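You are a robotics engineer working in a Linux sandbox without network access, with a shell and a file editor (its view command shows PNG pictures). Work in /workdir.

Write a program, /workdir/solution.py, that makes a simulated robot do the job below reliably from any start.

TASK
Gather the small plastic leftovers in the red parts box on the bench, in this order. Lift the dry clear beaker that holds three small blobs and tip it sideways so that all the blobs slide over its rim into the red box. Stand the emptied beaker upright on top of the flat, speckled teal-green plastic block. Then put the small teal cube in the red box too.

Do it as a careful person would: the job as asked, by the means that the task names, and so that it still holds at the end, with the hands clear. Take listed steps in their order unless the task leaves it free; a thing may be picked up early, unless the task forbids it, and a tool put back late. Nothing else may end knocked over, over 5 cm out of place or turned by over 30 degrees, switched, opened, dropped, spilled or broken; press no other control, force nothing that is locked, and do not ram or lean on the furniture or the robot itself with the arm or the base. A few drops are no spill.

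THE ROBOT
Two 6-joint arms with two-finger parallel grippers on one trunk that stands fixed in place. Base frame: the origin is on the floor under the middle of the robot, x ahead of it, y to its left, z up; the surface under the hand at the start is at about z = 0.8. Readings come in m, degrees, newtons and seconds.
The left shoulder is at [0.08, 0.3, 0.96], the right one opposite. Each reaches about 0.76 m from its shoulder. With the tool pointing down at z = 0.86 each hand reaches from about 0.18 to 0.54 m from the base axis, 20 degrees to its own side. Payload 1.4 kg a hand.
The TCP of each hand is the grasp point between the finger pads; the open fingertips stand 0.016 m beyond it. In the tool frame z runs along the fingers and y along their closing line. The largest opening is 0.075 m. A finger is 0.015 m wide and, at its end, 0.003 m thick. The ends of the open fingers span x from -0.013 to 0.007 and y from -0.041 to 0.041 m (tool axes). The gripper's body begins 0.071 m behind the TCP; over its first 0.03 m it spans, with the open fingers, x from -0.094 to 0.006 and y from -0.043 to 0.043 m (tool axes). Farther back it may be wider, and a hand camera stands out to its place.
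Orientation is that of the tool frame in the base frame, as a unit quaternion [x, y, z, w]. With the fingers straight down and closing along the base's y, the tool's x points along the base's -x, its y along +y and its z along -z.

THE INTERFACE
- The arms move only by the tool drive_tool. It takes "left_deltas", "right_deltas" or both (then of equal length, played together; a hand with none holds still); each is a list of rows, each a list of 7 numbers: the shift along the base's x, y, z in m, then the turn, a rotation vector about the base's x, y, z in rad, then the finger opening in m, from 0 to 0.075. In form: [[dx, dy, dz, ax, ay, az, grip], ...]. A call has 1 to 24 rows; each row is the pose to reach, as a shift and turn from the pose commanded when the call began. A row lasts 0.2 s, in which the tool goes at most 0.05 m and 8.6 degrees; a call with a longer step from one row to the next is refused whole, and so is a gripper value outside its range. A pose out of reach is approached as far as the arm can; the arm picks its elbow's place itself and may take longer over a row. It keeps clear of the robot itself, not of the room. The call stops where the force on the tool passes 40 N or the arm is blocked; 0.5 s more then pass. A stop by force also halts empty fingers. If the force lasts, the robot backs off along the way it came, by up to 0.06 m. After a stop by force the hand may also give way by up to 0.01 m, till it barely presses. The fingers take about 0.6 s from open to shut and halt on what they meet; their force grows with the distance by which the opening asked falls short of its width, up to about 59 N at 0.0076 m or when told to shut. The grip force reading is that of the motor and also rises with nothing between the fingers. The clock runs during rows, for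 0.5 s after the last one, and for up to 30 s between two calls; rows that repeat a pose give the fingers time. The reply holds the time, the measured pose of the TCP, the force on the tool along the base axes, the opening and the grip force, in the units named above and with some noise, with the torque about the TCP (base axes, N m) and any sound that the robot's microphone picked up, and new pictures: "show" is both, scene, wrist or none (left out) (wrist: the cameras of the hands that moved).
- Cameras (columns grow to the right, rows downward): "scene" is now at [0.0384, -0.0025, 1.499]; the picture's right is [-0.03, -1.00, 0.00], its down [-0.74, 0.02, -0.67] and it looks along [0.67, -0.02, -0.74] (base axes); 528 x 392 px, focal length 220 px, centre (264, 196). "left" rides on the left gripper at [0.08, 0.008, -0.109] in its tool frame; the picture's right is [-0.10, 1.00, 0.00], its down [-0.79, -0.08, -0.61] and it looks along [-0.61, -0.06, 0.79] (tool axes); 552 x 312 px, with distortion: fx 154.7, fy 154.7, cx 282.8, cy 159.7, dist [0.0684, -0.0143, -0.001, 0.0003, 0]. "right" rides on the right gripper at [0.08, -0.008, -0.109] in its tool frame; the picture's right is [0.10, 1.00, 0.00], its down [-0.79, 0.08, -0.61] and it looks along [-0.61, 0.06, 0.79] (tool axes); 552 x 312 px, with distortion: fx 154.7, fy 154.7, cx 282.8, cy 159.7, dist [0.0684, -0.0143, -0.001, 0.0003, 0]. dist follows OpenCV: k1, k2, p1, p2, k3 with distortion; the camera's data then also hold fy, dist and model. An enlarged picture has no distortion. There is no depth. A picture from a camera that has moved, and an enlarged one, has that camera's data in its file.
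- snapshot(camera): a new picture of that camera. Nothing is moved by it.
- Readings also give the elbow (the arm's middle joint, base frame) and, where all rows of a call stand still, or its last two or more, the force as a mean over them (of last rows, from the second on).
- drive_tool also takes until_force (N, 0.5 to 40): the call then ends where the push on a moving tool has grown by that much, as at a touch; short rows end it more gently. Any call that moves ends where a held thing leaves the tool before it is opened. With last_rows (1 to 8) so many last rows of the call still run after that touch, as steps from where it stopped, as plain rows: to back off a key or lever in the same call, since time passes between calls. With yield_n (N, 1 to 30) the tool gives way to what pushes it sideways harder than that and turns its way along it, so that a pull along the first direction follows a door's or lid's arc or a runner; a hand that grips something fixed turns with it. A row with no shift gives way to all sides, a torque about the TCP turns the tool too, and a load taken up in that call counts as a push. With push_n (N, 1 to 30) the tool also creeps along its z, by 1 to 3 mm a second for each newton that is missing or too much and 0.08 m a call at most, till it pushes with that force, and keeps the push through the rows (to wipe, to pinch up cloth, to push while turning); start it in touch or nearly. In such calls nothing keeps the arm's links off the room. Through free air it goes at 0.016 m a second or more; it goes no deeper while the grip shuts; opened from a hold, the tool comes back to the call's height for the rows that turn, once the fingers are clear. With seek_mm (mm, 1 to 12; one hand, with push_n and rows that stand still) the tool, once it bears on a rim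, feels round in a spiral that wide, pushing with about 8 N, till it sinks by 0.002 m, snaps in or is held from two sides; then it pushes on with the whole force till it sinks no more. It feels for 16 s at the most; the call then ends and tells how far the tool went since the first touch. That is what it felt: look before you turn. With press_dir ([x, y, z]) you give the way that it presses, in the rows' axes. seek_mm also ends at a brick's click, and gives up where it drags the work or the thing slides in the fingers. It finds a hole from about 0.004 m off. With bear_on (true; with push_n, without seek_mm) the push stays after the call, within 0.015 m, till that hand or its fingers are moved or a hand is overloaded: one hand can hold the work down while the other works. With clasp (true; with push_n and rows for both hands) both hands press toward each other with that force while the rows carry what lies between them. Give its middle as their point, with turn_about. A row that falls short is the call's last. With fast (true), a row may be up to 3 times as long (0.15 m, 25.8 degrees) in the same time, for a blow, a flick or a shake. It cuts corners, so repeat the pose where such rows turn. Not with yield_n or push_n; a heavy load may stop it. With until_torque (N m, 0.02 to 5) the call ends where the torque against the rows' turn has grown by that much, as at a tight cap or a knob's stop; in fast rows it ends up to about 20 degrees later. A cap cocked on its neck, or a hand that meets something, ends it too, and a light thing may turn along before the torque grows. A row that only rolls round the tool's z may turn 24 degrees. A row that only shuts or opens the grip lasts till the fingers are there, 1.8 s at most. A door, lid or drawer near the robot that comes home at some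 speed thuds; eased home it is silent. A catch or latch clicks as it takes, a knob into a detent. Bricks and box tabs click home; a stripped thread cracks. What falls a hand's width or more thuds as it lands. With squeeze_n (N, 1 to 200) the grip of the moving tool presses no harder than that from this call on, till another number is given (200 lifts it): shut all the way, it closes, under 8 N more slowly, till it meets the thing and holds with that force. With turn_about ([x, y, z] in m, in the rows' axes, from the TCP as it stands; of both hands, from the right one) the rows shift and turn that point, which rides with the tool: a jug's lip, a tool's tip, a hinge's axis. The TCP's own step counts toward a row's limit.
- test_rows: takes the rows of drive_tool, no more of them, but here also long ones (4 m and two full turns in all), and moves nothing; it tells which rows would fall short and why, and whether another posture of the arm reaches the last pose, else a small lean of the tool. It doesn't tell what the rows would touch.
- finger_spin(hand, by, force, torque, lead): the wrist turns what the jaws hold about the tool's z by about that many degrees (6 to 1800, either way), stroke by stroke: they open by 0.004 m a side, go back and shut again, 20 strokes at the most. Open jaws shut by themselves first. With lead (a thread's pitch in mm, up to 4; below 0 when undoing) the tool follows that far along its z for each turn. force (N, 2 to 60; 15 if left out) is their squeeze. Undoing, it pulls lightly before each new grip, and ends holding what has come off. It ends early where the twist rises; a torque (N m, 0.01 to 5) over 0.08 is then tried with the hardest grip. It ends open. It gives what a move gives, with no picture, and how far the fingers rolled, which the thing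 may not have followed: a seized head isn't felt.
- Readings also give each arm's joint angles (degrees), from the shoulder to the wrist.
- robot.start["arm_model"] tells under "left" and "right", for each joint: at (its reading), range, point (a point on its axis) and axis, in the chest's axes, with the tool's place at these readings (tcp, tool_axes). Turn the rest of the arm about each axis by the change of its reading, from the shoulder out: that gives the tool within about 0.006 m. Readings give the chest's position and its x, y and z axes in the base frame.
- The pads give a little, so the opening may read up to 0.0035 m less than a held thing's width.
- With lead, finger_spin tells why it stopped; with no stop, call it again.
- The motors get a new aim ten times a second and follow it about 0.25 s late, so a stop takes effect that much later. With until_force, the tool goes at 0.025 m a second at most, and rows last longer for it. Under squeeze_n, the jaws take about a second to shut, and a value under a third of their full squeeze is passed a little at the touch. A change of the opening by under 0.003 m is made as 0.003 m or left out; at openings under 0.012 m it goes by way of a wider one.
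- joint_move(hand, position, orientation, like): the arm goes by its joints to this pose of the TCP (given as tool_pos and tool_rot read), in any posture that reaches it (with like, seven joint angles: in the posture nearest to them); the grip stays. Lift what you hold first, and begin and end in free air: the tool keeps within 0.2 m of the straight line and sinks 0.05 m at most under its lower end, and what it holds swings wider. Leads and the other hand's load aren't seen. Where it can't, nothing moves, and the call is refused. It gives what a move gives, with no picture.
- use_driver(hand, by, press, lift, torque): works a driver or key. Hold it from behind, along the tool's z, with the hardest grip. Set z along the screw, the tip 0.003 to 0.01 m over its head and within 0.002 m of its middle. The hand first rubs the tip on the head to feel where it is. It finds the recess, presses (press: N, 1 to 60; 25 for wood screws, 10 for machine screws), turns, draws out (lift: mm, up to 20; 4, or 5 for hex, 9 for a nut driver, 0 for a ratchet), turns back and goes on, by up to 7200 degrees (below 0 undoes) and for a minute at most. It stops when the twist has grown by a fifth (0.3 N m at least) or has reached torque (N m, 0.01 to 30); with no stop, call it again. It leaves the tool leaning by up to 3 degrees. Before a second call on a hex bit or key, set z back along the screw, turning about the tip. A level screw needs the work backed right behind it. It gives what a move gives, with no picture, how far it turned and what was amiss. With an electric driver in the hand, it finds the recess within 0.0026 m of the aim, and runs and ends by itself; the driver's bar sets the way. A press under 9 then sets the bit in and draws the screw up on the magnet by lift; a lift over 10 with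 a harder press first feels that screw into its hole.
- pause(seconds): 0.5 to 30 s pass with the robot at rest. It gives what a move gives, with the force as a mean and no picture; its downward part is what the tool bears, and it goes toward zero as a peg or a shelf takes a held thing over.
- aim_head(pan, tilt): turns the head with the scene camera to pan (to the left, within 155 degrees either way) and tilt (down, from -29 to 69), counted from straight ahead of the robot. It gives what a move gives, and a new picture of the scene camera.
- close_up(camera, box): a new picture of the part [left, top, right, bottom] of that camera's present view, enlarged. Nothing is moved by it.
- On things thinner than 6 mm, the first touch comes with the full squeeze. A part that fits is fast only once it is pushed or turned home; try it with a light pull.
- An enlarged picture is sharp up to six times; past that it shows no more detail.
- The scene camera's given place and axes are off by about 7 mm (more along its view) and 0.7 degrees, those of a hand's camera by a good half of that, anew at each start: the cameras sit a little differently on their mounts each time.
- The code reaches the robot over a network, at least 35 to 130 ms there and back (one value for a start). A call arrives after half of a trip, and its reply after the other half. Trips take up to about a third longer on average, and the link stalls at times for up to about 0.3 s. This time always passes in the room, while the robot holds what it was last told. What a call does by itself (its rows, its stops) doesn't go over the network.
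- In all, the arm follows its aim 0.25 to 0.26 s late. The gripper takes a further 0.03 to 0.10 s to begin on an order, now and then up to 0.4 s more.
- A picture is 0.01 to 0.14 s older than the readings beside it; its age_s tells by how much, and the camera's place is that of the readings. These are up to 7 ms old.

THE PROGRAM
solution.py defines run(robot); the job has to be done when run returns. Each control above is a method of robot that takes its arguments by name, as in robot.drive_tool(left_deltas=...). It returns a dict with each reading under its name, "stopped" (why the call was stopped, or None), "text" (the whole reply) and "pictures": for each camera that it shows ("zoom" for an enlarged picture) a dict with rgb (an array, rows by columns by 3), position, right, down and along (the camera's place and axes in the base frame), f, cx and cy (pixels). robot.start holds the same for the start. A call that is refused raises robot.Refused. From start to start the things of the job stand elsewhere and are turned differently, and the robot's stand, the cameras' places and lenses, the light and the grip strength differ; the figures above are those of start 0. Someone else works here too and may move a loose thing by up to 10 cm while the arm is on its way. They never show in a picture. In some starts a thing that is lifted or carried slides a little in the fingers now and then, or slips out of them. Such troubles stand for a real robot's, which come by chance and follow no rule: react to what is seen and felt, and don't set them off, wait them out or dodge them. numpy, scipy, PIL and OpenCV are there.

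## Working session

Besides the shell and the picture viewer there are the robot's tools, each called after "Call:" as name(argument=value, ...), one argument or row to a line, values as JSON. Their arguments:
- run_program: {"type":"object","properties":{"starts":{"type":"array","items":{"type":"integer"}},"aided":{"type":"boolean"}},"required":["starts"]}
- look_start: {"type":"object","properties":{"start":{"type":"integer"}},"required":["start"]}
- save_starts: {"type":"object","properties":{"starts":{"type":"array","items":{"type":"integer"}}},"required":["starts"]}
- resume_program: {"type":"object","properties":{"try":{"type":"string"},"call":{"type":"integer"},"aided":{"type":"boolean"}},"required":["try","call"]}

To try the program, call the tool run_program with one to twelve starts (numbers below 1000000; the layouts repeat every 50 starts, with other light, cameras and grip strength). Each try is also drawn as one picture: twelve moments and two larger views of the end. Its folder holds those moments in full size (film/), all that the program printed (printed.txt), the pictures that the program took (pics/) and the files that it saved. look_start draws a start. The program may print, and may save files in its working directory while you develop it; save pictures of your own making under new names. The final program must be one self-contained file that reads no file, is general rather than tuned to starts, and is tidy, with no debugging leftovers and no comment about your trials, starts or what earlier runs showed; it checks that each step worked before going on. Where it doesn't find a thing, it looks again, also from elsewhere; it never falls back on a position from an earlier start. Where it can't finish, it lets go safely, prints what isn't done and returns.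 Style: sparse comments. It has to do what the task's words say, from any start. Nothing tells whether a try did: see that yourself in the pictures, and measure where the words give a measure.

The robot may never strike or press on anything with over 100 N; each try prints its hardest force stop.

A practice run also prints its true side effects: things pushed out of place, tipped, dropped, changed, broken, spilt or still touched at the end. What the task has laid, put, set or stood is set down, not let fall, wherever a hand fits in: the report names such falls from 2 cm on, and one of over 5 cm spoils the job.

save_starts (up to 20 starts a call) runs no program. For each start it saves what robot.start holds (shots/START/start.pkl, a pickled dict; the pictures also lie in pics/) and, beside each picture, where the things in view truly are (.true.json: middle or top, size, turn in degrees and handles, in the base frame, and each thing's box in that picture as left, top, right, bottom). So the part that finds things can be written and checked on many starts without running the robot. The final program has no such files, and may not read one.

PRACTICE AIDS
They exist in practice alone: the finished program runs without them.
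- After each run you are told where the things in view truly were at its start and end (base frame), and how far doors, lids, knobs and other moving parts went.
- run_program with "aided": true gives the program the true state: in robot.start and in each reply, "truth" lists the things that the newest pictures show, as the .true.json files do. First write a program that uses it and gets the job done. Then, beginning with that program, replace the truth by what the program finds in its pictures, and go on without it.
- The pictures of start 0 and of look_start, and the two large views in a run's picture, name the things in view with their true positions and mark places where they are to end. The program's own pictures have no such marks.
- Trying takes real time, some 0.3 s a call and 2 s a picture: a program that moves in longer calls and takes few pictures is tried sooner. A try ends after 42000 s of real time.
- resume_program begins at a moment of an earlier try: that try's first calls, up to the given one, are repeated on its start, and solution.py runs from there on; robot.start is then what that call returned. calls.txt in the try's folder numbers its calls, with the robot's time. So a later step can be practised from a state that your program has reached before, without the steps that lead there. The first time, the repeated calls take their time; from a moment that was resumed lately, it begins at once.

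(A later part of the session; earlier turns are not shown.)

Call:
run_program(
  starts=[10,31,32,36,4,6,7,9,12,13],
  aided=true,
)

```text
start 10: the program ran to its end; ended at 145 s after 84 calls; force stops 0; side effects: none; picture: runs/013_start10/film.png
truly, at the start (base frame, m): lab beaker middle [0.703, 0.119, 0.847], turned -152.0 degrees; red parts box middle [0.673, -0.088, 0.83], turned -47.0 degrees; printed block middle [0.447, 0.085, 0.811], turned -33.0 degrees; test cube middle [0.345, 0.028, 0.812], turned -69.0 degrees; laptop lid middle [0.554, -0.386, 0.813], turned to -0.0 degrees (shut 0.0, open 125.0); laptop middle [0.554, -0.386, 0.805], turned -90.0 degrees; sponge middle [0.66, 0.23, 0.816]; printed bracket middle [0.615, -0.114, 0.821], turned -47.0 degrees; used print sheet middle [0.718, 0.425, 0.801], turned -90.0 degrees; cable comb middle [0.687, -0.103, 0.811], turned -22.0 degrees; printed bracket middle [0.703, -0.032, 0.821], turned 3.0 degrees
truly, at the end (base frame, m): lab beaker middle [0.452, 0.082, 0.869], turned -164.0 degrees; red parts box middle [0.672, -0.091, 0.83], turned -47.0 degrees; printed block middle [0.447, 0.085, 0.811], turned -33.0 degrees; test cube middle [0.665, -0.144, 0.815], turned -74.0 degrees; laptop lid middle [0.554, -0.386, 0.813], turned to -0.0 degrees (shut 0.0, open 125.0); laptop middle [0.554, -0.386, 0.805], turned -90.0 degrees
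truly, parts that move: laptop lid turns from 0 (shut) to 125 (open) degrees: -0 at the start, -0 to -0 on the way, -0 at the end; pliers handle turns from 0 (shut) to 28 (open) degrees: 0 at the start, 0 to 0 on the way, 0 at the end

start 31: the program ran to its end; ended at 194 s after 101 calls; force stops 0; side effects: none; picture: runs/013_start31/film.png
truly, at the start (base frame, m): lab beaker middle [0.541, -0.021, 0.847], turned -96.0 degrees; red parts box middle [0.71, -0.077, 0.83], turned 176.0 degrees; printed block middle [0.48, 0.29, 0.811], turned -145.0 degrees; test cube middle [0.366, 0.05, 0.812], turned 76.0 degrees; laptop lid middle [0.554, -0.386, 0.813], turned to -0.0 degrees (shut 0.0, open 125.0); laptop middle [0.554, -0.386, 0.805], turned -90.0 degrees; sponge middle [0.66, 0.23, 0.816]; used print sheet middle [0.718, 0.425, 0.801], turned -90.0 degrees; cable comb middle [0.69, -0.076, 0.811], turned -159.0 degrees; printed bracket middle [0.726, -0.138, 0.821], turned -133.0 degrees; printed bracket middle [0.734, -0.018, 0.821], turned 176.0 degrees
truly, at the end (base frame, m): lab beaker middle [0.483, 0.299, 0.869], turned -79.0 degrees; red parts box middle [0.709, -0.077, 0.83], turned 177.0 degrees; printed block middle [0.48, 0.291, 0.811], turned -145.0 degrees; test cube middle [0.723, -0.099, 0.815], turned 31.0 degrees; laptop lid middle [0.554, -0.386, 0.813], turned to -0.0 degrees (shut 0.0, open 125.0); laptop middle [0.554, -0.386, 0.805], turned -90.0 degrees
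truly, parts that move: laptop lid turns from 0 (shut) to 125 (open) degrees: -0 at the start, -0 to -0 on the way, -0 at the end; pliers handle turns from 0 (shut) to 28 (open) degrees: 0 at the start, 0 to 0 on the way, 0 at the end
Setback: the right arm did not finish its move (it fell short) | Setback: the right arm did not finish its move (it fell short)

start 32: the program ran to its end; ended at 145 s after 84 calls; force stops 0; side effects: test cube was let fall 4 cm into its place; picture: runs/013_start32/film.png
truly, at the start (base frame, m): lab beaker middle [0.637, 0.048, 0.847], turned 73.0 degrees; red parts box middle [0.741, -0.144, 0.83], turned 59.0 degrees; printed block middle [0.365, 0.016, 0.811], turned 88.0 degrees; test cube middle [0.545, -0.145, 0.812], turned 148.0 degrees; laptop lid middle [0.554, -0.436, 0.813], turned to -0.0 degrees (shut 0.0, open 125.0); laptop middle [0.554, -0.436, 0.805], turned -90.0 degrees; sponge middle [0.66, 0.18, 0.816]; printed bracket middle [0.679, -0.131, 0.821], turned 109.0 degrees; used print sheet middle [0.718, 0.375, 0.801], turned -90.0 degrees; cable comb middle [0.751, -0.127, 0.811], turned 84.0 degrees; printed bracket middle [0.782, -0.192, 0.821], turned 59.0 degrees; printed pot middle [0.755, 0.54, 0.822], turned -90.0 degrees
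truly, at the end (base frame, m): lab beaker middle [0.371, 0.019, 0.869], turned 91.0 degrees; red parts box middle [0.741, -0.144, 0.83], turned 59.0 degrees; printed block middle [0.365, 0.016, 0.811], turned 88.0 degrees; test cube middle [0.71, -0.123, 0.815], turned 88.0 degrees; laptop lid middle [0.554, -0.436, 0.813], turned to -0.0 degrees (shut 0.0, open 125.0); laptop middle [0.554, -0.436, 0.805], turned -90.0 degrees
truly, parts that move: laptop lid turns from 0 (shut) to 125 (open) degrees: -0 at the start, -0 to -0 on the way, -0 at the end; pliers handle turns from 0 (shut) to 28 (open) degrees: 0 at the start, 0 to 0 on the way, 0 at the end

start 36: the program ran to its end; ended at 148 s after 85 calls; force stops 0; side effects: none; picture: runs/013_start36/film.png
truly, at the start (base frame, m): lab beaker middle [0.612, 0.036, 0.847], turned -153.0 degrees; red parts box middle [0.752, -0.154, 0.83], turned -73.0 degrees; printed block middle [0.439, 0.052, 0.811], turned 108.0 degrees; test cube middle [0.429, -0.082, 0.812], turned -22.0 degrees; laptop lid middle [0.554, -0.436, 0.813], turned to -0.0 degrees (shut 0.0, open 125.0); laptop middle [0.554, -0.436, 0.805], turned -90.0 degrees; sponge middle [0.66, 0.18, 0.816]; used print sheet middle [0.718, 0.375, 0.801], turned -90.0 degrees; cable comb middle [0.758, -0.173, 0.811], turned -48.0 degrees; printed pot middle [0.755, 0.54, 0.822], turned -90.0 degrees; printed bracket middle [0.804, -0.117, 0.821], turned -23.0 degrees
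truly, at the end (base frame, m): lab beaker middle [0.442, 0.055, 0.869], turned -144.0 degrees; red parts box middle [0.751, -0.156, 0.83], turned -72.0 degrees; printed block middle [0.439, 0.052, 0.811], turned 108.0 degrees; test cube middle [0.729, -0.184, 0.821], turned -84.0 degrees; laptop lid middle [0.554, -0.436, 0.813], turned to -0.0 degrees (shut 0.0, open 125.0); laptop middle [0.554, -0.436, 0.805], turned -90.0 degrees
truly, parts that move: laptop lid turns from 0 (shut) to 125 (open) degrees: -0 at the start, -0 to -0 on the way, -0 at the end; pliers handle turns from 0 (shut) to 28 (open) degrees: 0 at the start, 0 to 0 on the way, 0 at the end

start 4: the program ran to its end; ended at 156 s after 84 calls; force stops 0; side effects: none; picture: runs/013_start4/film.png
truly, at the start (base frame, m): lab beaker middle [0.44, 0.171, 0.847], turned 103.0 degrees; red parts box middle [0.548, -0.063, 0.83], turned 169.0 degrees; printed block middle [0.309, 0.103, 0.811], turned -41.0 degrees; test cube middle [0.272, -0.062, 0.812], turned 18.0 degrees; laptop lid middle [0.454, -0.386, 0.813], turned to -0.0 degrees (shut 0.0, open 125.0); laptop middle [0.454, -0.386, 0.805], turned -90.0 degrees; sponge middle [0.56, 0.23, 0.816]; printed bracket middle [0.556, -0.126, 0.821], turned -141.0 degrees; used print sheet middle [0.618, 0.425, 0.801], turned -90.0 degrees; cable comb middle [0.528, -0.059, 0.811], turned -166.0 degrees; printed bracket middle [0.579, -0.008, 0.821], turned 169.0 degrees; glue stick middle [0.76, 0.25, 0.848], turned -90.0 degrees; printed pot middle [0.655, 0.59, 0.822], turned -90.0 degrees; beaker of water middle [0.8, 0.335, 0.847], turned -90.0 degrees; printed gear middle [0.728, 0.585, 0.81], turned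 -90.0 degrees
truly, at the end (base frame, m): lab beaker middle [0.314, 0.105, 0.869], turned 101.0 degrees; red parts box middle [0.55, -0.064, 0.83], turned 169.0 degrees; purge blob middle [0.579, -0.078, 0.805], turned 79.0 degrees; purge blob middle [0.547, -0.107, 0.805], turned -163.0 degrees; purge blob middle [0.597, -0.094, 0.805], turned -105.0 degrees; printed block middle [0.309, 0.103, 0.811], turned -41.0 degrees; test cube middle [0.6, -0.075, 0.818], turned 72.0 degrees; laptop lid middle [0.454, -0.386, 0.813], turned to -0.0 degrees (shut 0.0, open 125.0); laptop middle [0.454, -0.386, 0.805], turned -90.0 degrees; sponge middle [0.56, 0.23, 0.816]; used print sheet middle [0.618, 0.425, 0.801], turned -90.0 degrees
truly, parts that move: laptop lid turns from 0 (shut) to 125 (open) degrees: -0 at the start, -0 to -0 on the way, -0 at the end; pliers handle turns from 0 (shut) to 28 (open) degrees: 0 at the start, 0 to 0 on the way, 0 at the end

start 6: the program ran to its end; ended at 150 s after 84 calls; force stops 0; side effects: none; picture: runs/013_start6/film.png
truly, at the start (base frame, m): lab beaker middle [0.532, 0.127, 0.847], turned 136.0 degrees; red parts box middle [0.547, -0.072, 0.83], turned 89.0 degrees; printed block middle [0.369, 0.167, 0.811], turned -128.0 degrees; test cube middle [0.323, 0.077, 0.812], turned 72.0 degrees; laptop lid middle [0.504, -0.386, 0.813], turned to -0.0 degrees (shut 0.0, open 125.0); laptop middle [0.504, -0.386, 0.805], turned -90.0 degrees; printed bracket middle [0.487, -0.091, 0.821], turned 139.0 degrees; sponge middle [0.61, 0.23, 0.816]; printed bracket middle [0.607, -0.093, 0.821], turned 89.0 degrees; cable comb middle [0.547, -0.052, 0.811], turned 114.0 degrees; used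 print sheet middle [0.668, 0.425, 0.801], turned -90.0 degrees; glue stick middle [0.81, 0.25, 0.848], turned -90.0 degrees; printed pot middle [0.705, 0.59, 0.822], turned -90.0 degrees
truly, at the end (base frame, m): lab beaker middle [0.374, 0.162, 0.869], turned 157.0 degrees; red parts box middle [0.547, -0.072, 0.83], turned 89.0 degrees; printed block middle [0.369, 0.167, 0.811], turned -128.0 degrees; test cube middle [0.509, -0.053, 0.815], turned 25.0 degrees; laptop lid middle [0.504, -0.386, 0.813], turned to -0.0 degrees (shut 0.0, open 125.0); laptop middle [0.504, -0.386, 0.805], turned -90.0 degrees; sponge middle [0.61, 0.23, 0.816]; used print sheet middle [0.668, 0.425, 0.801], turned -90.0 degrees
truly, parts that move: laptop lid turns from 0 (shut) to 125 (open) degrees: -0 at the start, -0 to -0 on the way, -0 at the end; pliers handle turns from 0 (shut) to 28 (open) degrees: 0 at the start, 0 to 0 on the way, 0 at the end

start 7: the program ran to its end; ended at 150 s after 81 calls; force stops 0; side effects: none; picture: runs/013_start7/film.png
truly, at the start (base frame, m): lab beaker middle [0.511, -0.024, 0.847], turned -91.0 degrees; red parts box middle [0.546, -0.178, 0.83], turned 94.0 degrees; printed block middle [0.368, 0.026, 0.811], turned -1.0 degrees; test cube middle [0.362, -0.166, 0.812], turned -65.0 degrees; printed bracket middle [0.487, -0.202, 0.821], turned 144.0 degrees; laptop lid middle [0.454, -0.486, 0.813], turned to -0.0 degrees (shut 0.0, open 125.0); laptop middle [0.454, -0.486, 0.805], turned -90.0 degrees; cable comb middle [0.545, -0.158, 0.811], turned 119.0 degrees; used print sheet middle [0.618, 0.325, 0.801], turned -90.0 degrees; printed bracket middle [0.607, -0.194, 0.821], turned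 94.0 degrees; sponge middle [0.56, 0.13, 0.816]; printed pot middle [0.655, 0.49, 0.822], turned -90.0 degrees; glue stick middle [0.76, 0.15, 0.848], turned -90.0 degrees; sanding block middle [0.56, 0.665, 0.815], turned 0.0 degrees; beaker of water middle [0.8, 0.235, 0.847], turned -90.0 degrees; small pliers middle [0.817, -0.141, 0.86], turned -90.0 degrees
truly, at the end (base frame, m): lab beaker middle [0.371, 0.031, 0.869], turned -78.0 degrees; red parts box middle [0.547, -0.177, 0.83], turned 94.0 degrees; purge blob middle [0.517, -0.134, 0.805], turned 86.0 degrees; purge blob middle [0.516, -0.149, 0.805], turned 177.0 degrees; printed block middle [0.368, 0.026, 0.811], turned -1.0 degrees; test cube middle [0.598, -0.133, 0.815], turned -16.0 degrees; laptop lid middle [0.454, -0.486, 0.813], turned to -0.0 degrees (shut 0.0, open 125.0); laptop middle [0.454, -0.486, 0.805], turned -90.0 degrees; printed bracket middle [0.488, -0.201, 0.821], turned 144.0 degrees; used print sheet middle [0.618, 0.325, 0.801], turned -90.0 degrees; printed pot middle [0.655, 0.49, 0.822], turned -90.0 degrees; sanding block middle [0.56, 0.665, 0.815], turned 0.0 degrees; cable comb middle [0.546, -0.157, 0.811], turned 118.0 degrees; printed bracket middle [0.608, -0.194, 0.821], turned 94.0 degrees
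truly, parts that move: laptop lid turns from 0 (shut) to 125 (open) degrees: -0 at the start, -0 to -0 on the way, -0 at the end; pliers handle turns from 0 (shut) to 28 (open) degrees: 0 at the start, 0 to 0 on the way, 0 at the end

start 9: the program ran to its end; ended at 145 s after 84 calls; force stops 0; side effects: none; picture: runs/013_start9/film.png
truly, at the start (base frame, m): lab beaker middle [0.675, 0.006, 0.847], turned 134.0 degrees; red parts box middle [0.672, -0.202, 0.83], turned -7.0 degrees; printed block middle [0.428, 0.178, 0.811], turned 115.0 degrees; test cube middle [0.434, -0.076, 0.812], turned 42.0 degrees; laptop lid middle [0.504, -0.486, 0.813], turned to -0.0 degrees (shut 0.0, open 125.0); laptop middle [0.504, -0.486, 0.805], turned -90.0 degrees; printed bracket middle [0.645, -0.259, 0.821], turned -7.0 degrees; sponge middle [0.61, 0.13, 0.816]; used print sheet middle [0.668, 0.325, 0.801], turned -90.0 degrees; printed bracket middle [0.659, -0.14, 0.821], turned 44.0 degrees; cable comb middle [0.692, -0.204, 0.811], turned 18.0 degrees; sanding block middle [0.61, 0.665, 0.815], turned 0.0 degrees; printed gear middle [0.778, 0.485, 0.81], turned -90.0 degrees; glue stick middle [0.81, 0.15, 0.848], turned -90.0 degrees
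truly, at the end (base frame, m): lab beaker middle [0.43, 0.181, 0.869], turned -175.0 degrees; red parts box middle [0.672, -0.202, 0.83], turned -7.0 degrees; printed block middle [0.428, 0.178, 0.811], turned 115.0 degrees; test cube middle [0.711, -0.154, 0.815], turned 8.0 degrees; laptop lid middle [0.504, -0.486, 0.813], turned to -0.0 degrees (shut 0.0, open 125.0); laptop middle [0.504, -0.486, 0.805], turned -90.0 degrees; printed bracket middle [0.646, -0.259, 0.821], turned -7.0 degrees
truly, parts that move: laptop lid turns from 0 (shut) to 125 (open) degrees: -0 at the start, -0 to -0 on the way, -0 at the end; pliers handle turns from 0 (shut) to 28 (open) degrees: 0 at the start, 0 to 0 on the way, 0 at the end

start 12: the program ran to its end; ended at 153 s after 86 calls; force stops 0; side effects: none; picture: runs/013_start12/film.png
truly, at the start (base frame, m): lab beaker middle [0.533, 0.044, 0.847], turned 120.0 degrees; red parts box middle [0.634, -0.141, 0.83], turned -68.0 degrees; printed block middle [0.289, 0.142, 0.811], turned 102.0 degrees; test cube middle [0.319, -0.182, 0.812], turned -139.0 degrees; laptop lid middle [0.454, -0.436, 0.813], turned to -0.0 degrees (shut 0.0, open 125.0); laptop middle [0.454, -0.436, 0.805], turned -90.0 degrees; sponge middle [0.56, 0.18, 0.816]; printed bracket middle [0.571, -0.145, 0.821], turned -68.0 degrees; used print sheet middle [0.618, 0.375, 0.801], turned -90.0 degrees; cable comb middle [0.642, -0.16, 0.811], turned -43.0 degrees; printed bracket middle [0.682, -0.1, 0.821], turned -18.0 degrees; printed pot middle [0.655, 0.54, 0.822], turned -90.0 degrees; glue stick middle [0.76, 0.2, 0.848], turned -90.0 degrees; beaker of water middle [0.8, 0.285, 0.847], turned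 -90.0 degrees; printed gear middle [0.728, 0.535, 0.81], turned -90.0 degrees
truly, at the end (base frame, m): lab beaker middle [0.294, 0.145, 0.869], turned 111.0 degrees; red parts box middle [0.634, -0.141, 0.83], turned -68.0 degrees; printed block middle [0.289, 0.142, 0.811], turned 102.0 degrees; test cube middle [0.64, -0.099, 0.815], turned -131.0 degrees; laptop lid middle [0.454, -0.436, 0.813], turned to -0.0 degrees (shut 0.0, open 125.0); laptop middle [0.454, -0.436, 0.805], turned -90.0 degrees; used print sheet middle [0.618, 0.375, 0.801], turned -90.0 degrees; sponge middle [0.56, 0.18, 0.816]; printed pot middle [0.655, 0.54, 0.822], turned -90.0 degrees; printed bracket middle [0.571, -0.145, 0.821], turned -68.0 degrees
truly, parts that move: laptop lid turns from 0 (shut) to 125 (open) degrees: -0 at the start, -0 to -0 on the way, -0 at the end; pliers handle turns from 0 (shut) to 28 (open) degrees: 0 at the start, 0 to 0 on the way, 0 at the end

start 13: the program ran to its end; ended at 167 s after 86 calls; force stops 0; side effects: none; picture: runs/013_start13/film.png
truly, at the start (base frame, m): lab beaker middle [0.582, 0.109, 0.847], turned -142.0 degrees; red parts box middle [0.5, -0.068, 0.83], turned -92.0 degrees; printed block middle [0.397, 0.24, 0.811], turned 32.0 degrees; test cube middle [0.363, 0.019, 0.812], turned -137.0 degrees; laptop lid middle [0.454, -0.386, 0.813], turned to -0.0 degrees (shut 0.0, open 125.0); laptop middle [0.454, -0.386, 0.805], turned -90.0 degrees; sponge middle [0.56, 0.23, 0.816]; cable comb middle [0.499, -0.088, 0.811], turned -67.0 degrees; used print sheet middle [0.618, 0.425, 0.801], turned -90.0 degrees; printed bracket middle [0.441, -0.046, 0.821], turned -92.0 degrees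; printed bracket middle [0.561, -0.05, 0.821], turned -42.0 degrees; glue stick middle [0.76, 0.25, 0.848], turned -90.0 degrees; printed pot middle [0.655, 0.59, 0.822], turned -90.0 degrees; beaker of water middle [0.8, 0.335, 0.847], turned -90.0 degrees; printed gear middle [0.728, 0.585, 0.81], turned -90.0 degrees
truly, at the end (base frame, m): lab beaker middle [0.402, 0.253, 0.869], turned -105.0 degrees; red parts box middle [0.5, -0.068, 0.83], turned -92.0 degrees; purge blob middle [0.472, -0.062, 0.805], turned -23.0 degrees; printed block middle [0.397, 0.24, 0.811], turned 32.0 degrees; test cube middle [0.494, -0.027, 0.815], turned 178.0 degrees; laptop lid middle [0.454, -0.386, 0.813], turned to -0.0 degrees (shut 0.0, open 125.0); laptop middle [0.454, -0.386, 0.805], turned -90.0 degrees; sponge middle [0.56, 0.23, 0.816]; used print sheet middle [0.618, 0.425, 0.801], turned -90.0 degrees; printed pot middle [0.655, 0.59, 0.822], turned -90.0 degrees
truly, parts that move: laptop lid turns from 0 (shut) to 125 (open) degrees: -0 at the start, -0 to -0 on the way, -0 at the end; pliers handle turns from 0 (shut) to 28 (open) degrees: 0 at the start, 0 to 0 on the way, 0 at the end
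```

```bash
cd /workdir && ls && wc -l src/*.py && cat build.sh && cat sm.py
```

```text
__pycache__
build.sh
cal.pkl
dbg.py
dev
ed.py
gt.py
lg.sh
lib.py
mont.py
mv.py
pics
pv.py
rep.py
runs
shots
sm.py
solution.py
src
src_v1
src_v2
start0
t1.py
t10.py
t11.py
t12.py
t13.py
t14.py
t15.py
t16.py
t17.py
t18.py
t19.py
t2.py
t20.py
t21.py
t22.py
t23.py
t24.py
t3.py
t4.py
t5.py
t6.py
t7.py
t8.py
t9.py
tb.sh
tbl.py
tt.py
v
viz.py
x1.py
  131 src/a_kin.py
  268 src/b_vision.py
  189 src/c_belief.py
  208 src/d_plan.py
  118 src/e_arm.py
  512 src/f_job.py
 1426 total
#!/bin/bash
# build.sh final | dbg | <experiment file>
cd /workdir
case "$1" in
 final) cat src/[a-y]_*.py > solution.py;;
 dbg) cat src/[a-y]_*.py dbg.py > solution.py;;
 *) cat src/[a-y]_*.py "$1" dbg.py > solution.py;;
esac
python -m py_compile solution.py && wc -l solution.py
import pickle,sys,glob,re,numpy as np
# one line per run: final truth relations + key numbers
for d in sorted(glob.glob(f'runs/{sys.argv[1]}_start*'),key=lambda s:int(s.split('start')[1])):
    L=pickle.load(open(d+'/log.pkl','rb')); txt=open(d+'/log.txt').read(); T={}; T0={}
    for n,k,r in L:
        if isinstance(r,dict):
            for t in r.get('truth') or []: T[t['name']]=t; T0.setdefault(t['name'],t)
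    s=d[5:]
    if T:
        c=lambda n:np.array(T[n]['centre']); b=T['red parts box']; a=np.radians(b['yaw']); q=(c('test cube')-c('red parts box'))[:2]@np.array([[np.cos(a),-np.sin(a)],[np.sin(a),np.cos(a)]])
        s+=f" off {np.linalg.norm((c('lab beaker')-c('printed block'))[:2])*1e3:.0f} z{c('lab beaker')[2]} cube {np.round(q*1e3)} z{c('test cube')[2]} boxmv {np.linalg.norm(c('red parts box')-T0['red parts box']['centre'])*1e3:.0f}"
    f=lambda p:re.findall(p,txt)
    s+=f" spot {f(r'spot ([\d.]+)')} clar {min(map(float,f(r'clarity ([\d.]+)')),default=0)} pour {[x.split() for x in f(r'  pour .*\] \[(.*)\]')][-1:]} stow {f(r'  stow ([\d.]+)')[-1:]}".replace("'","")
    print(s)
```

```bash
cd /workdir && cat src/a_kin.py src/b_vision.py
```

```text
"""Pours the blobs from the beaker into the red box, stands the beaker on the block and puts the cube in the box."""
from collections import namedtuple

import cv2
import numpy as np
from scipy.spatial.transform import Rotation

UP = np.array([0.0, 0.0, 1.0])
BENCH = 0.8
SIDE = {"left": 1.0, "right": -1.0}
UPPER, FORE, FORE_BEND, WRIST = 0.264, 0.2522, np.radians(13.76), 0.074
WRIST_TO_TCP = np.array([0.0441, 0.0, 0.1664])
JOINT_LO = np.array([-148.0, -88.0, 13.76, -88.0, 2.0, -118.0])
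JOINT_HI = np.array([173.0, 118.0, 175.0, 88.0, 178.0, 118.0])
OPEN = 0.075


# ---------------------------------------------------------------- geometry

def turn(vector):
    """Rotation matrices of rotation vectors in degrees."""
    v = np.radians(np.asarray(vector, float))
    return Rotation.from_rotvec(v.reshape(-1, 3)).as_matrix().reshape(v.shape[:-1] + (3, 3))


def turn_between(first, second):
    """Rotation vectors in degrees that take the first frames to the second."""
    R = second @ np.swapaxes(first, -1, -2)
    return np.degrees(Rotation.from_matrix(R.reshape(-1, 3, 3)).as_rotvec()).reshape(R.shape[:-1])


def heading(deg):
    a = np.radians(deg)
    return np.stack([np.cos(a), np.sin(a), 0 * a], -1)


def azimuth(v):
    return np.degrees(np.arctan2(v[..., 1], v[..., 0]))


def length(v):
    return np.linalg.norm(v, axis=-1)


def apply(R, v):
    return (R @ np.asarray(v)[..., None])[..., 0]


def combinations(*axes):
    return [g.ravel() for g in np.meshgrid(*[np.asarray(a, float) for a in axes], indexing="ij")]


def tool_frame(yaw, pitch):
    """The fingers point toward yaw, pitch degrees under the horizon, and close along a level line."""
    return turn(np.multiply.outer(yaw, UP)) @ turn(np.multiply.outer(90.0 + np.asarray(pitch), [0, 1, 0]))


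def shoulder(hand):
    return np.array([0.06, 0.3 * SIDE[hand], 0.96])


def joints(hand, p, R):
    s = SIDE[hand]
    w = p - R @ WRIST_TO_TCP - shoulder(hand)
    out = heading(azimuth(w))
    z = R[..., 2]
    pitch = (np.arctan2((z * out).sum(-1), z[..., 2]) + 0.5) % (2 * np.pi) - 0.5
    yaw = np.arcsin(np.clip((z * np.cross(UP, out)).sum(-1), -1, 1))
    x0 = out * np.cos(pitch)[..., None] - UP * np.sin(pitch)[..., None]
    roll = np.arctan2(-(R[..., 1] * x0).sum(-1), (R[..., 0] * x0).sum(-1))
    r = length(w[..., :2]) - 0.02 - WRIST * np.sin(pitch)
    h = w[..., 2] - WRIST * np.cos(pitch)
    bend = np.arccos(np.clip((r * r + h * h - UPPER ** 2 - FORE ** 2) / (2 * UPPER * FORE), -1, 1))
    lift = np.arctan2(r, h) - np.arctan2(FORE * np.sin(bend), UPPER + FORE * np.cos(bend))
    elbow = bend + FORE_BEND
    swing = -s * np.radians(azimuth(w))
    return np.degrees(np.stack([swing, lift, elbow, pitch - lift - elbow, np.pi / 2 + s * yaw, -s * roll], -1))


def links(hand, q):
    """Places of the elbow and of the two wrist joints."""
    out = heading(-SIDE[hand] * q[..., 0])
    slopes = np.radians(np.cumsum(q[..., 1:4], -1)) - [0, FORE_BEND, 0]
    steps = out[..., None, :] * np.sin(slopes)[..., None] + UP * np.cos(slopes)[..., None]
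    return (shoulder(hand) + 0.02 * out)[..., None, :] + np.cumsum(steps * [[UPPER], [FORE], [WRIST]], -2)


def forward(hand, q):
    s = SIDE[hand]
    R = (tool_frame(-s * q[..., 0], q[..., 1:4].sum(-1) - 90)
         @ turn(np.multiply.outer(s * (90 - q[..., 4]), [1, 0, 0])) @ turn(np.multiply.outer(-s * q[..., 5], UP)))
    return links(hand, q)[..., 2, :] + R @ WRIST_TO_TCP, R


def rounded(sx, sy, r, z):
    corner = r * heading(np.arange(0, 91, 22.5)) + [sx / 2 - r, sy / 2 - r, z]
    half = np.concatenate([corner, corner[::-1] * [-1, 1, 1]])
    return np.concatenate([half, half * [-1, -1, 1]])


def cuboid(sx, sy, h):
    return np.array([[x * sx / 2, y * sy / 2, z] for z in (0, h) for x in (-1, 1) for y in (-1, 1)])


def cylinder(radius, heights):
    return np.concatenate([radius * heading(np.arange(0, 360, 30)) + z * UP for z in heights])


def placed(points, pose):
    return points @ turn(pose[2] * UP).T + [pose[0], pose[1], BENCH]


def unplaced(points, pose):
    return (points - [pose[0], pose[1], BENCH]) @ turn(pose[2] * UP)


SIZE = {"box": (0.156, 0.206, 0.06), "block": (0.1, 0.07, 0.022), "cube": (0.025, 0.025, 0.025)}
SHAPE = {
    "box": np.concatenate([rounded(0.156, 0.206, 0.015, 0.06), rounded(0.156, 0.206, 0.015, 0.056),
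                           cuboid(0.129, 0.179, 0)[:4]]),
    "block": cuboid(*SIZE["block"]),
    "cube": cuboid(*SIZE["cube"]),
}
BOX_FLOOR, BLOCK_TOP = 0.003, SIZE["block"][2]
RADIUS, RIM_RADIUS, RIM = 0.035, 0.0347, 0.094
THINGS = ("box", "block", "cube", "beaker")
FINGER_EDGES = np.array([
    [[-0.047, 0.0395, -0.030], [-0.012, 0.0386, 0.016]],
    [[0.005, 0.0401, 0.016], [0.005, 0.045, -0.0114]],
    [[0.005, 0.045, -0.0114], [0.005, 0.0636, -0.056]],
])


# ---------------------------------------------------------------- pictures

def sample(image, uv):
    at = np.nan_to_num(uv, nan=-9.0).astype(np.float32).reshape(-1, uv.shape[-2], 2) - 0.5
    out = cv2.remap(image, at, None, cv2.INTER_LINEAR, borderMode=cv2.BORDER_CONSTANT, borderValue=(np.nan,) * 4)
    return out.reshape(uv.shape[:-1] + image.shape[2:])


def grid(middle, half, step):
    """A level square of points; rows run along x and columns along y."""
    s = np.arange(-half, half + step / 2, step)
    return np.stack(np.broadcast_arrays(s[:, None], s[None], 0.0), -1) + middle


def disc(width):
    return cv2.getStructuringElement(cv2.MORPH_ELLIPSE, (int(width) | 1,) * 2)


class View:
    """An undistorted picture with its colour maps; position and axes are corrected as the estimate improves."""

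    def __init__(self, picture, camera, tool=None, gains=1.0):
        self.camera, self.tool = camera, tool
        self.f, self.centre = picture["f"], np.array([picture["cx"], picture["cy"]])
        self.position = np.array(picture["position"], float)
        self.axes = np.stack([picture[k] for k in ("right", "down", "along")], 1).astype(float)
        self.given = self.position, self.axes
        rgb = (np.asarray(picture["rgb"]) * gains).astype(np.float32)
        if picture.get("dist") is not None:
            K = np.array([[self.f, 0, self.centre[0] - 0.5], [0, picture["fy"], self.centre[1] - 0.5], [0, 0, 1]])
            u, v = cv2.initUndistortRectifyMap(K, np.asarray(picture["dist"], float), None, K, rgb.shape[1::-1],
                                               cv2.CV_32FC1)
            rgb = sample(rgb, np.dstack([u, v]) + 0.5)
        self.rgb = rgb
        smooth = cv2.GaussianBlur(rgb, (0, 0), 0.7)
        self.chroma = smooth / (smooth.sum(-1, keepdims=True) + 12.0)
        r, g, b = cv2.split(self.chroma)
        teal = np.clip((np.minimum(g, b) - r + 0.02) / 0.2, 0, 1)
        self.score = {"box": np.clip((r - g - 0.08) / 0.34, 0, 1), "block": teal, "cube": teal,
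                      "fingers": np.clip(1.4 - smooth.max(-1) / 116, 0, 1)}
        self.grey = np.log(smooth.mean(-1) + 8)
        self.wood = ((r - b > 0.08) & (r - g > 0.02) & (r - g < 0.14) & (smooth[..., 0] > 50)).astype(np.float32)

    def depth(self, points):
        return (points - self.position) @ self.axes[:, 2]

    def project(self, points):
        d = (points - self.position) @ self.axes
        return self.centre + self.f * d[..., :2] / np.maximum(d[..., 2:], 1e-3)

    def on_plane(self, uv, z):
        ray = self.axes @ np.append((uv - self.centre) / self.f, 1.0)
        return self.position + ray * (z - self.position[2]) / min(ray[2], -1e-3)

    def at(self, image, points):
        return sample(image, self.project(points))

    def cover(self, points):
        """Mask of the pixels within the hull of these points."""
        mask = np.zeros(self.grey.shape, np.uint8)
        if self.depth(points).min() > 0.02:
            cv2.fillConvexPoly(mask, cv2.convexHull(self.project(points).astype(np.int32)), 1)
        return mask > 0

    def veil(self, mask):
        for image in (self.wood, self.score["box"], self.score["block"]):
            image[mask] = np.nan

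    def dark_parts(self):
        dark = (self.score["fingers"] > 0.6) & (self.score["box"] < 0.2) & (self.score["block"] < 0.35)
        return cv2.dilate(cv2.erode(dark.astype(np.uint8), np.ones((7, 7), np.uint8)), np.ones((13, 13), np.uint8)) > 0

    def normals(self, points, tangents):
        t = self.project(points + 1e-4 * tangents) - self.project(points)
        return np.stack([t[:, 1], -t[:, 0]], 1) / (length(t)[:, None] + 1e-12)

    def outline(self, name, pose):
        """Points on the thing's silhouette and the tangents there, in its own frame."""
        corners = SHAPE[name]
        rays = placed(corners, pose) - self.position
        ahead = rays.mean(0) / length(rays.mean(0))
        right = np.cross(ahead, self.axes[:, 1])
        flat = rays @ np.c_[right, np.cross(ahead, right)] / np.maximum(rays @ ahead, 1e-3)[:, None]
        hull = cv2.convexHull(flat.astype(np.float32), returnPoints=False)[:, 0]
        gap = max(4 * length(rays.mean(0)) / self.f, sum(SIZE[name][:2]) / 60)
        points, tangents = [np.zeros((0, 3))], [np.zeros((0, 3))]
        for start, end in zip(corners[hull], corners[np.roll(hull, -1)]):
            count = int(round(length(end - start) / gap))
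            under_lip = abs(end[2] - start[2]) > 0.04
            if count and not under_lip:
                points.append(start + (np.arange(count)[:, None] + 0.5) / count * (end - start))
                tangents.append(np.tile(end - start, (count, 1)))
        return np.concatenate(points), np.concatenate(tangents)

    def edges(self, name, uv, normals, reach):
        """How far along each normal the thing's colour ends; nan where it shows no edge."""
        s = np.arange(-reach - 2, reach + 2.01, 0.5)
        score = sample(self.score[name], uv[:, None] + s[:, None] * normals[:, None])
        fall = np.nan_to_num(score[:, :-4] - score[:, 4:])
        best = (fall * (1 - 0.4 * (s[2:-2] / (reach + 1)) ** 2)).argmax(1)
        offset = np.where(fall[np.arange(len(uv)), best] > 0.2, s[2:-2][best], np.nan)
        for _ in range(2):
            colours = sample(self.rgb, uv[:, None] + (offset[:, None] + np.arange(-3, 3.01, 0.5))[..., None]
                             * normals[:, None])
            colours = colours - colours[:, -2:].mean(1, keepdims=True)
            inner = colours[:, :2].mean(1, keepdims=True)
            share = (colours * inner).sum(-1) / ((inner ** 2).sum(-1) + 1e-3)
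            shift = 0.5 * share[:, 1:-1].sum(1) - 2.75
            offset = np.where(np.abs(shift) < 2.5, offset + shift, np.nan)
        return offset

    def ridges(self, uv, normals, reach, width):
        """How far along each normal a thin dark line lies; nan where there is none."""
        side = int(round(4 * width))
        s = np.arange(-int(4 * reach) - side, int(4 * reach) + side + 1) / 4
        grey = sample(self.grey, uv[:, None] + s[:, None] * normals[:, None])
        dip = np.nan_to_num(np.minimum(grey[:, :-2 * side], grey[:, 2 * side:]) - grey[:, side:-side])
        return np.where(dip.max(1) > 0.08, s[side:-side][dip.argmax(1)], np.nan)

    def dark_lines(self, points):
        grey = self.at(self.grey, points)
        filled = np.nan_to_num(grey, nan=0.0)
        return np.where(np.isnan(grey), 0, cv2.morphologyEx(filled, cv2.MORPH_BLACKHAT, np.ones((7, 7), np.uint8)))


def white_balance(picture):
    """Gains for red, green and blue that give the bench its usual colour."""
    view = View(picture, None)
    seen = view.at(view.chroma, grid([0.52, 0.0, BENCH], 0.25, 0.005) * [1, 2, 1]).reshape(-1, 3)
    seen = seen[(seen[:, 0] - seen[:, 2] > 0.05) & (seen[:, 0] - seen[:, 1] < 0.2) & (seen[:, 0] > seen[:, 1])]
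    if len(seen) < 200:
        return np.ones(3)
    gains = np.array([0.395, 0.334, 0.242]) / np.median(seen, 0)
    return gains / gains.mean()


def reach_to(p):
    return min(length(p[:2] - shoulder(hand)[:2]) for hand in SIDE)


def within_reach(p):
    return p[0] > 0.15 and reach_to(p) < 0.78


def over(p, name, pose, margin=0.0):
    local = unplaced(np.array([p[0], p[1], BENCH]), pose)
    return bool(np.all(np.abs(local[:2]) < np.array(SIZE[name][:2]) / 2 + margin))


def centroid(polygon):
    m = cv2.moments(polygon)
    return np.array([m["m10"], m["m01"]]) / max(m["m00"], 1e-6)


def find_solids(view, name):
    """Poses at which the thing's silhouette covers a patch of its colour; good fits in easy reach come first."""
    mask = (np.nan_to_num(view.score[name]) > (0.55 if name == "box" else 0.42)).astype(np.uint8)
    masks = [cv2.morphologyEx(mask, cv2.MORPH_OPEN, np.ones((3, 3), np.uint8))]
    if name == "block":  # a beaker on top cuts it into pieces
        masks.append(cv2.morphologyEx(masks[0], cv2.MORPH_CLOSE, np.ones((int(0.03 * view.f) | 1,) * 2, np.uint8)))
    height, found = BENCH + SIZE[name][2] / 2, []
    for contour in [c for m in masks for c in cv2.findContours(m, cv2.RETR_EXTERNAL, cv2.CHAIN_APPROX_SIMPLE)[0]]:
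        corners = (contour[:, 0, None] + [[0, 0], [0, 1], [1, 0], [1, 1]]).reshape(-1, 2)
        patch = cv2.convexHull(corners.astype(np.float32))
        middle = view.on_plane(centroid(patch), height)
        if cv2.contourArea(contour) < 25 or not within_reach(middle):
            continue
        fits = []
        for yaw in np.arange(0.0, 180.0, 5.0):
            pose = np.array([middle[0], middle[1], yaw])
            for _ in range(3):
                shape = cv2.convexHull(view.project(placed(SHAPE[name], pose)).astype(np.float32))
                pose[:2] += (middle - view.on_plane(centroid(shape), height))[:2]
            common = cv2.intersectConvexConvex(patch, shape)[0]
            fits.append((common / (cv2.contourArea(patch) + cv2.contourArea(shape) - common), pose))
        found.append(max(fits, key=lambda fit: fit[0]))
    found.sort(key=lambda fit: 2 * max(reach_to(fit[1]) - 0.6, 0) - fit[0])
    return [pose for overlap, pose in found if overlap > 0.7]


def find_rims(view, middle, half, height):
    """Middles of the dark rings of the beaker's size at this height, with their strength, best first."""
    step = 0.001
    points = grid([middle[0], middle[1], height], half, step)
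    dark = cv2.dilate(np.minimum(view.dark_lines(points), 0.45), np.ones((2, 2), np.uint8))
    ring = grid(np.zeros(3), 0.038, step)
    on_ring = np.abs(length(ring) - RIM_RADIUS) < step
    arcs = [on_ring & (azimuth(ring) % 360 // 30 == k) for k in range(12)]
    arcs = np.sort([cv2.filter2D(dark, -1, arc / arc.sum(), borderType=cv2.BORDER_CONSTANT) for arc in arcs], 0)
    strength = arcs[2:8].mean(0) - cv2.blur(dark, (51, 51))
    peaks = (strength == cv2.dilate(strength, np.ones((41, 41), np.uint8))) & (strength > 0.06)
    return sorted(zip(strength[peaks], points[peaks]), key=lambda rim: -rim[0])


def blob_area(view, foot):
    """Area in mm2 of small orange or dark spots on the bottom of a beaker that stands at foot."""
    points = grid(foot + 0.006 * UP, 0.04, 0.0005)
    r, g, _ = cv2.split(np.nan_to_num(view.at(view.chroma, points)))
    orange = cv2.morphologyEx(r - g, cv2.MORPH_TOPHAT, disc(29)) > 0.12
    dark = cv2.morphologyEx(np.nan_to_num(view.at(view.grey, points)), cv2.MORPH_BLACKHAT, disc(29)) > 0.5
    inside = length((points - foot)[..., :2]) < 0.031
    return 0.25 * np.sum((orange | dark) & inside)


def spots(view):
    """How much each pixel's colour differs from what lies round it, once the thin white print is rubbed out."""
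    tone = (46 * np.log(np.clip(np.nan_to_num(view.rgb), 1, 255))).astype(np.uint8)
    tone = cv2.morphologyEx(tone, cv2.MORPH_OPEN, disc(0.035 * view.f))
    near, wide = [cv2.medianBlur(tone, int(size * view.f) | 1) / 46 for size in (0.02, 0.16)]
    return (near - wide).astype(np.float32)


def lasting_spot(first, second, points):
    """Strength of the clearest spot among these points that two views show alike against different backgrounds."""
    a, b = spots(first), spots(second)
    alike = ((a * b).sum(-1) > 0) & (length(first.chroma - second.chroma) < 0.05)
    return (cv2.erode(np.minimum(length(a), length(b)) * alike, disc(0.02 * second.f)) * second.cover(points)).max()


def find_spout(view, rim):
    angles = np.arange(0.0, 360.0, 3.0)
    radii = np.arange(0.029, 0.0451, 0.0005)
    dark = view.dark_lines(rim + heading(angles)[:, None] * radii[:, None])
    dark = np.minimum(dark, 0.5)
    bulge = dark[:, (radii > 0.0368) & (radii < 0.0405)].mean(1) - 0.5 * dark[:, np.abs(radii - 0.034) < 0.001].mean(1)
    near, wide = [sum(np.roll(bulge, k) for k in range(-n, n + 1)) / (2 * n + 1) for n in (2, 8)]
    return angles[np.argmax(near - wide)]


def glass_contours():
    """Points, tangents and kinds (rim, near and far edge of the bottom, two walls) of a beaker seen along x."""
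    arcs = [heading(np.arange(*span)) for span in ((0, 360, 10.0), (120, 241, 6.0), (-60, 61, 10.0))]
    rise = np.linspace(0.008, 0.088, 20)[:, None] * UP
    points = [arc * r + z * UP for arc, r, z in zip(arcs, (RIM_RADIUS, 0.034, 0.033), (RIM, 0.0005, 0.003))]
    points += [0.0345 * heading(a) + rise for a in (104, 256)]
    tangents = [np.cross(UP, arc) for arc in arcs] + [UP + 0 * rise] * 2
    return np.concatenate(points), np.concatenate(tangents), np.repeat(range(5), list(map(len, points)))


def line_maps(view):
    """Per pixel: the doubled direction across a line, near unit length where one stands out, and its darkness."""
    tone = cv2.GaussianBlur(np.log(np.nan_to_num(view.rgb) + 20), (0, 0), 0.7)
    gx, gy = cv2.Sobel(tone, -1, 1, 0), cv2.Sobel(tone, -1, 0, 1)
    J = np.dstack([c.sum(-1) for c in (gx * gx - gy * gy, 2 * gx * gy, gx * gx + gy * gy)])
    J = cv2.GaussianBlur(J, (0, 0), 0.8)
    dark = cv2.morphologyEx(np.nan_to_num(view.grey), cv2.MORPH_BLACKHAT, np.ones((9, 9), np.uint8))
    return np.dstack([J[..., :2] / (J[..., 2:] + 3 * np.median(J[..., 2]) + 1e-9), np.minimum(2 * dark, 1)])


def fit_glass(view, foot, axes, shift_sd, turn_sd):
    """Foot and axes of the beaker near this guess, and how clearly its contours show there."""
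    points, tangents, kind = glass_contours()
    maps, pivot = line_maps(view), 0.066 * UP
    rng, mean, spread = np.random.default_rng(0), np.zeros(5), 1.5 * np.eye(5)
    for blur, count in ((3, 4000), (2, 1500), (1.3, 1000), (0.8, 1000), (0.8, 600)):
        z = rng.multivariate_normal(mean, spread, count)
        frames = axes @ turn(np.c_[z[:, 3:] * turn_sd, np.zeros(count)])
        feet = foot + (z[:, :3] * shift_sd + pivot) @ axes.T - frames @ pivot
        uv, beyond = [view.project(feet[:, None] + q @ np.swapaxes(frames, 1, 2))
                      for q in (points, points + 1e-4 * tangents)]
        tx, ty = np.moveaxis((beyond - uv) / (length(beyond - uv)[..., None] + 1e-12), -1, 0)
        seen = np.nan_to_num(sample(cv2.GaussianBlur(maps, (0, 0), blur), uv))
        along = seen[..., 0] * (ty * ty - tx * tx) - seen[..., 1] * 2 * tx * ty
        best = np.argsort(0.5 * (z ** 2).sum(1) - (along + (kind == 1) * seen[..., 2]).sum(1))[:30]
        mean, spread = z[best].mean(0), 1.5 * np.cov(z[best].T)
    return feet[best[0]], frames[best[0]], along[best[0]].mean()
```

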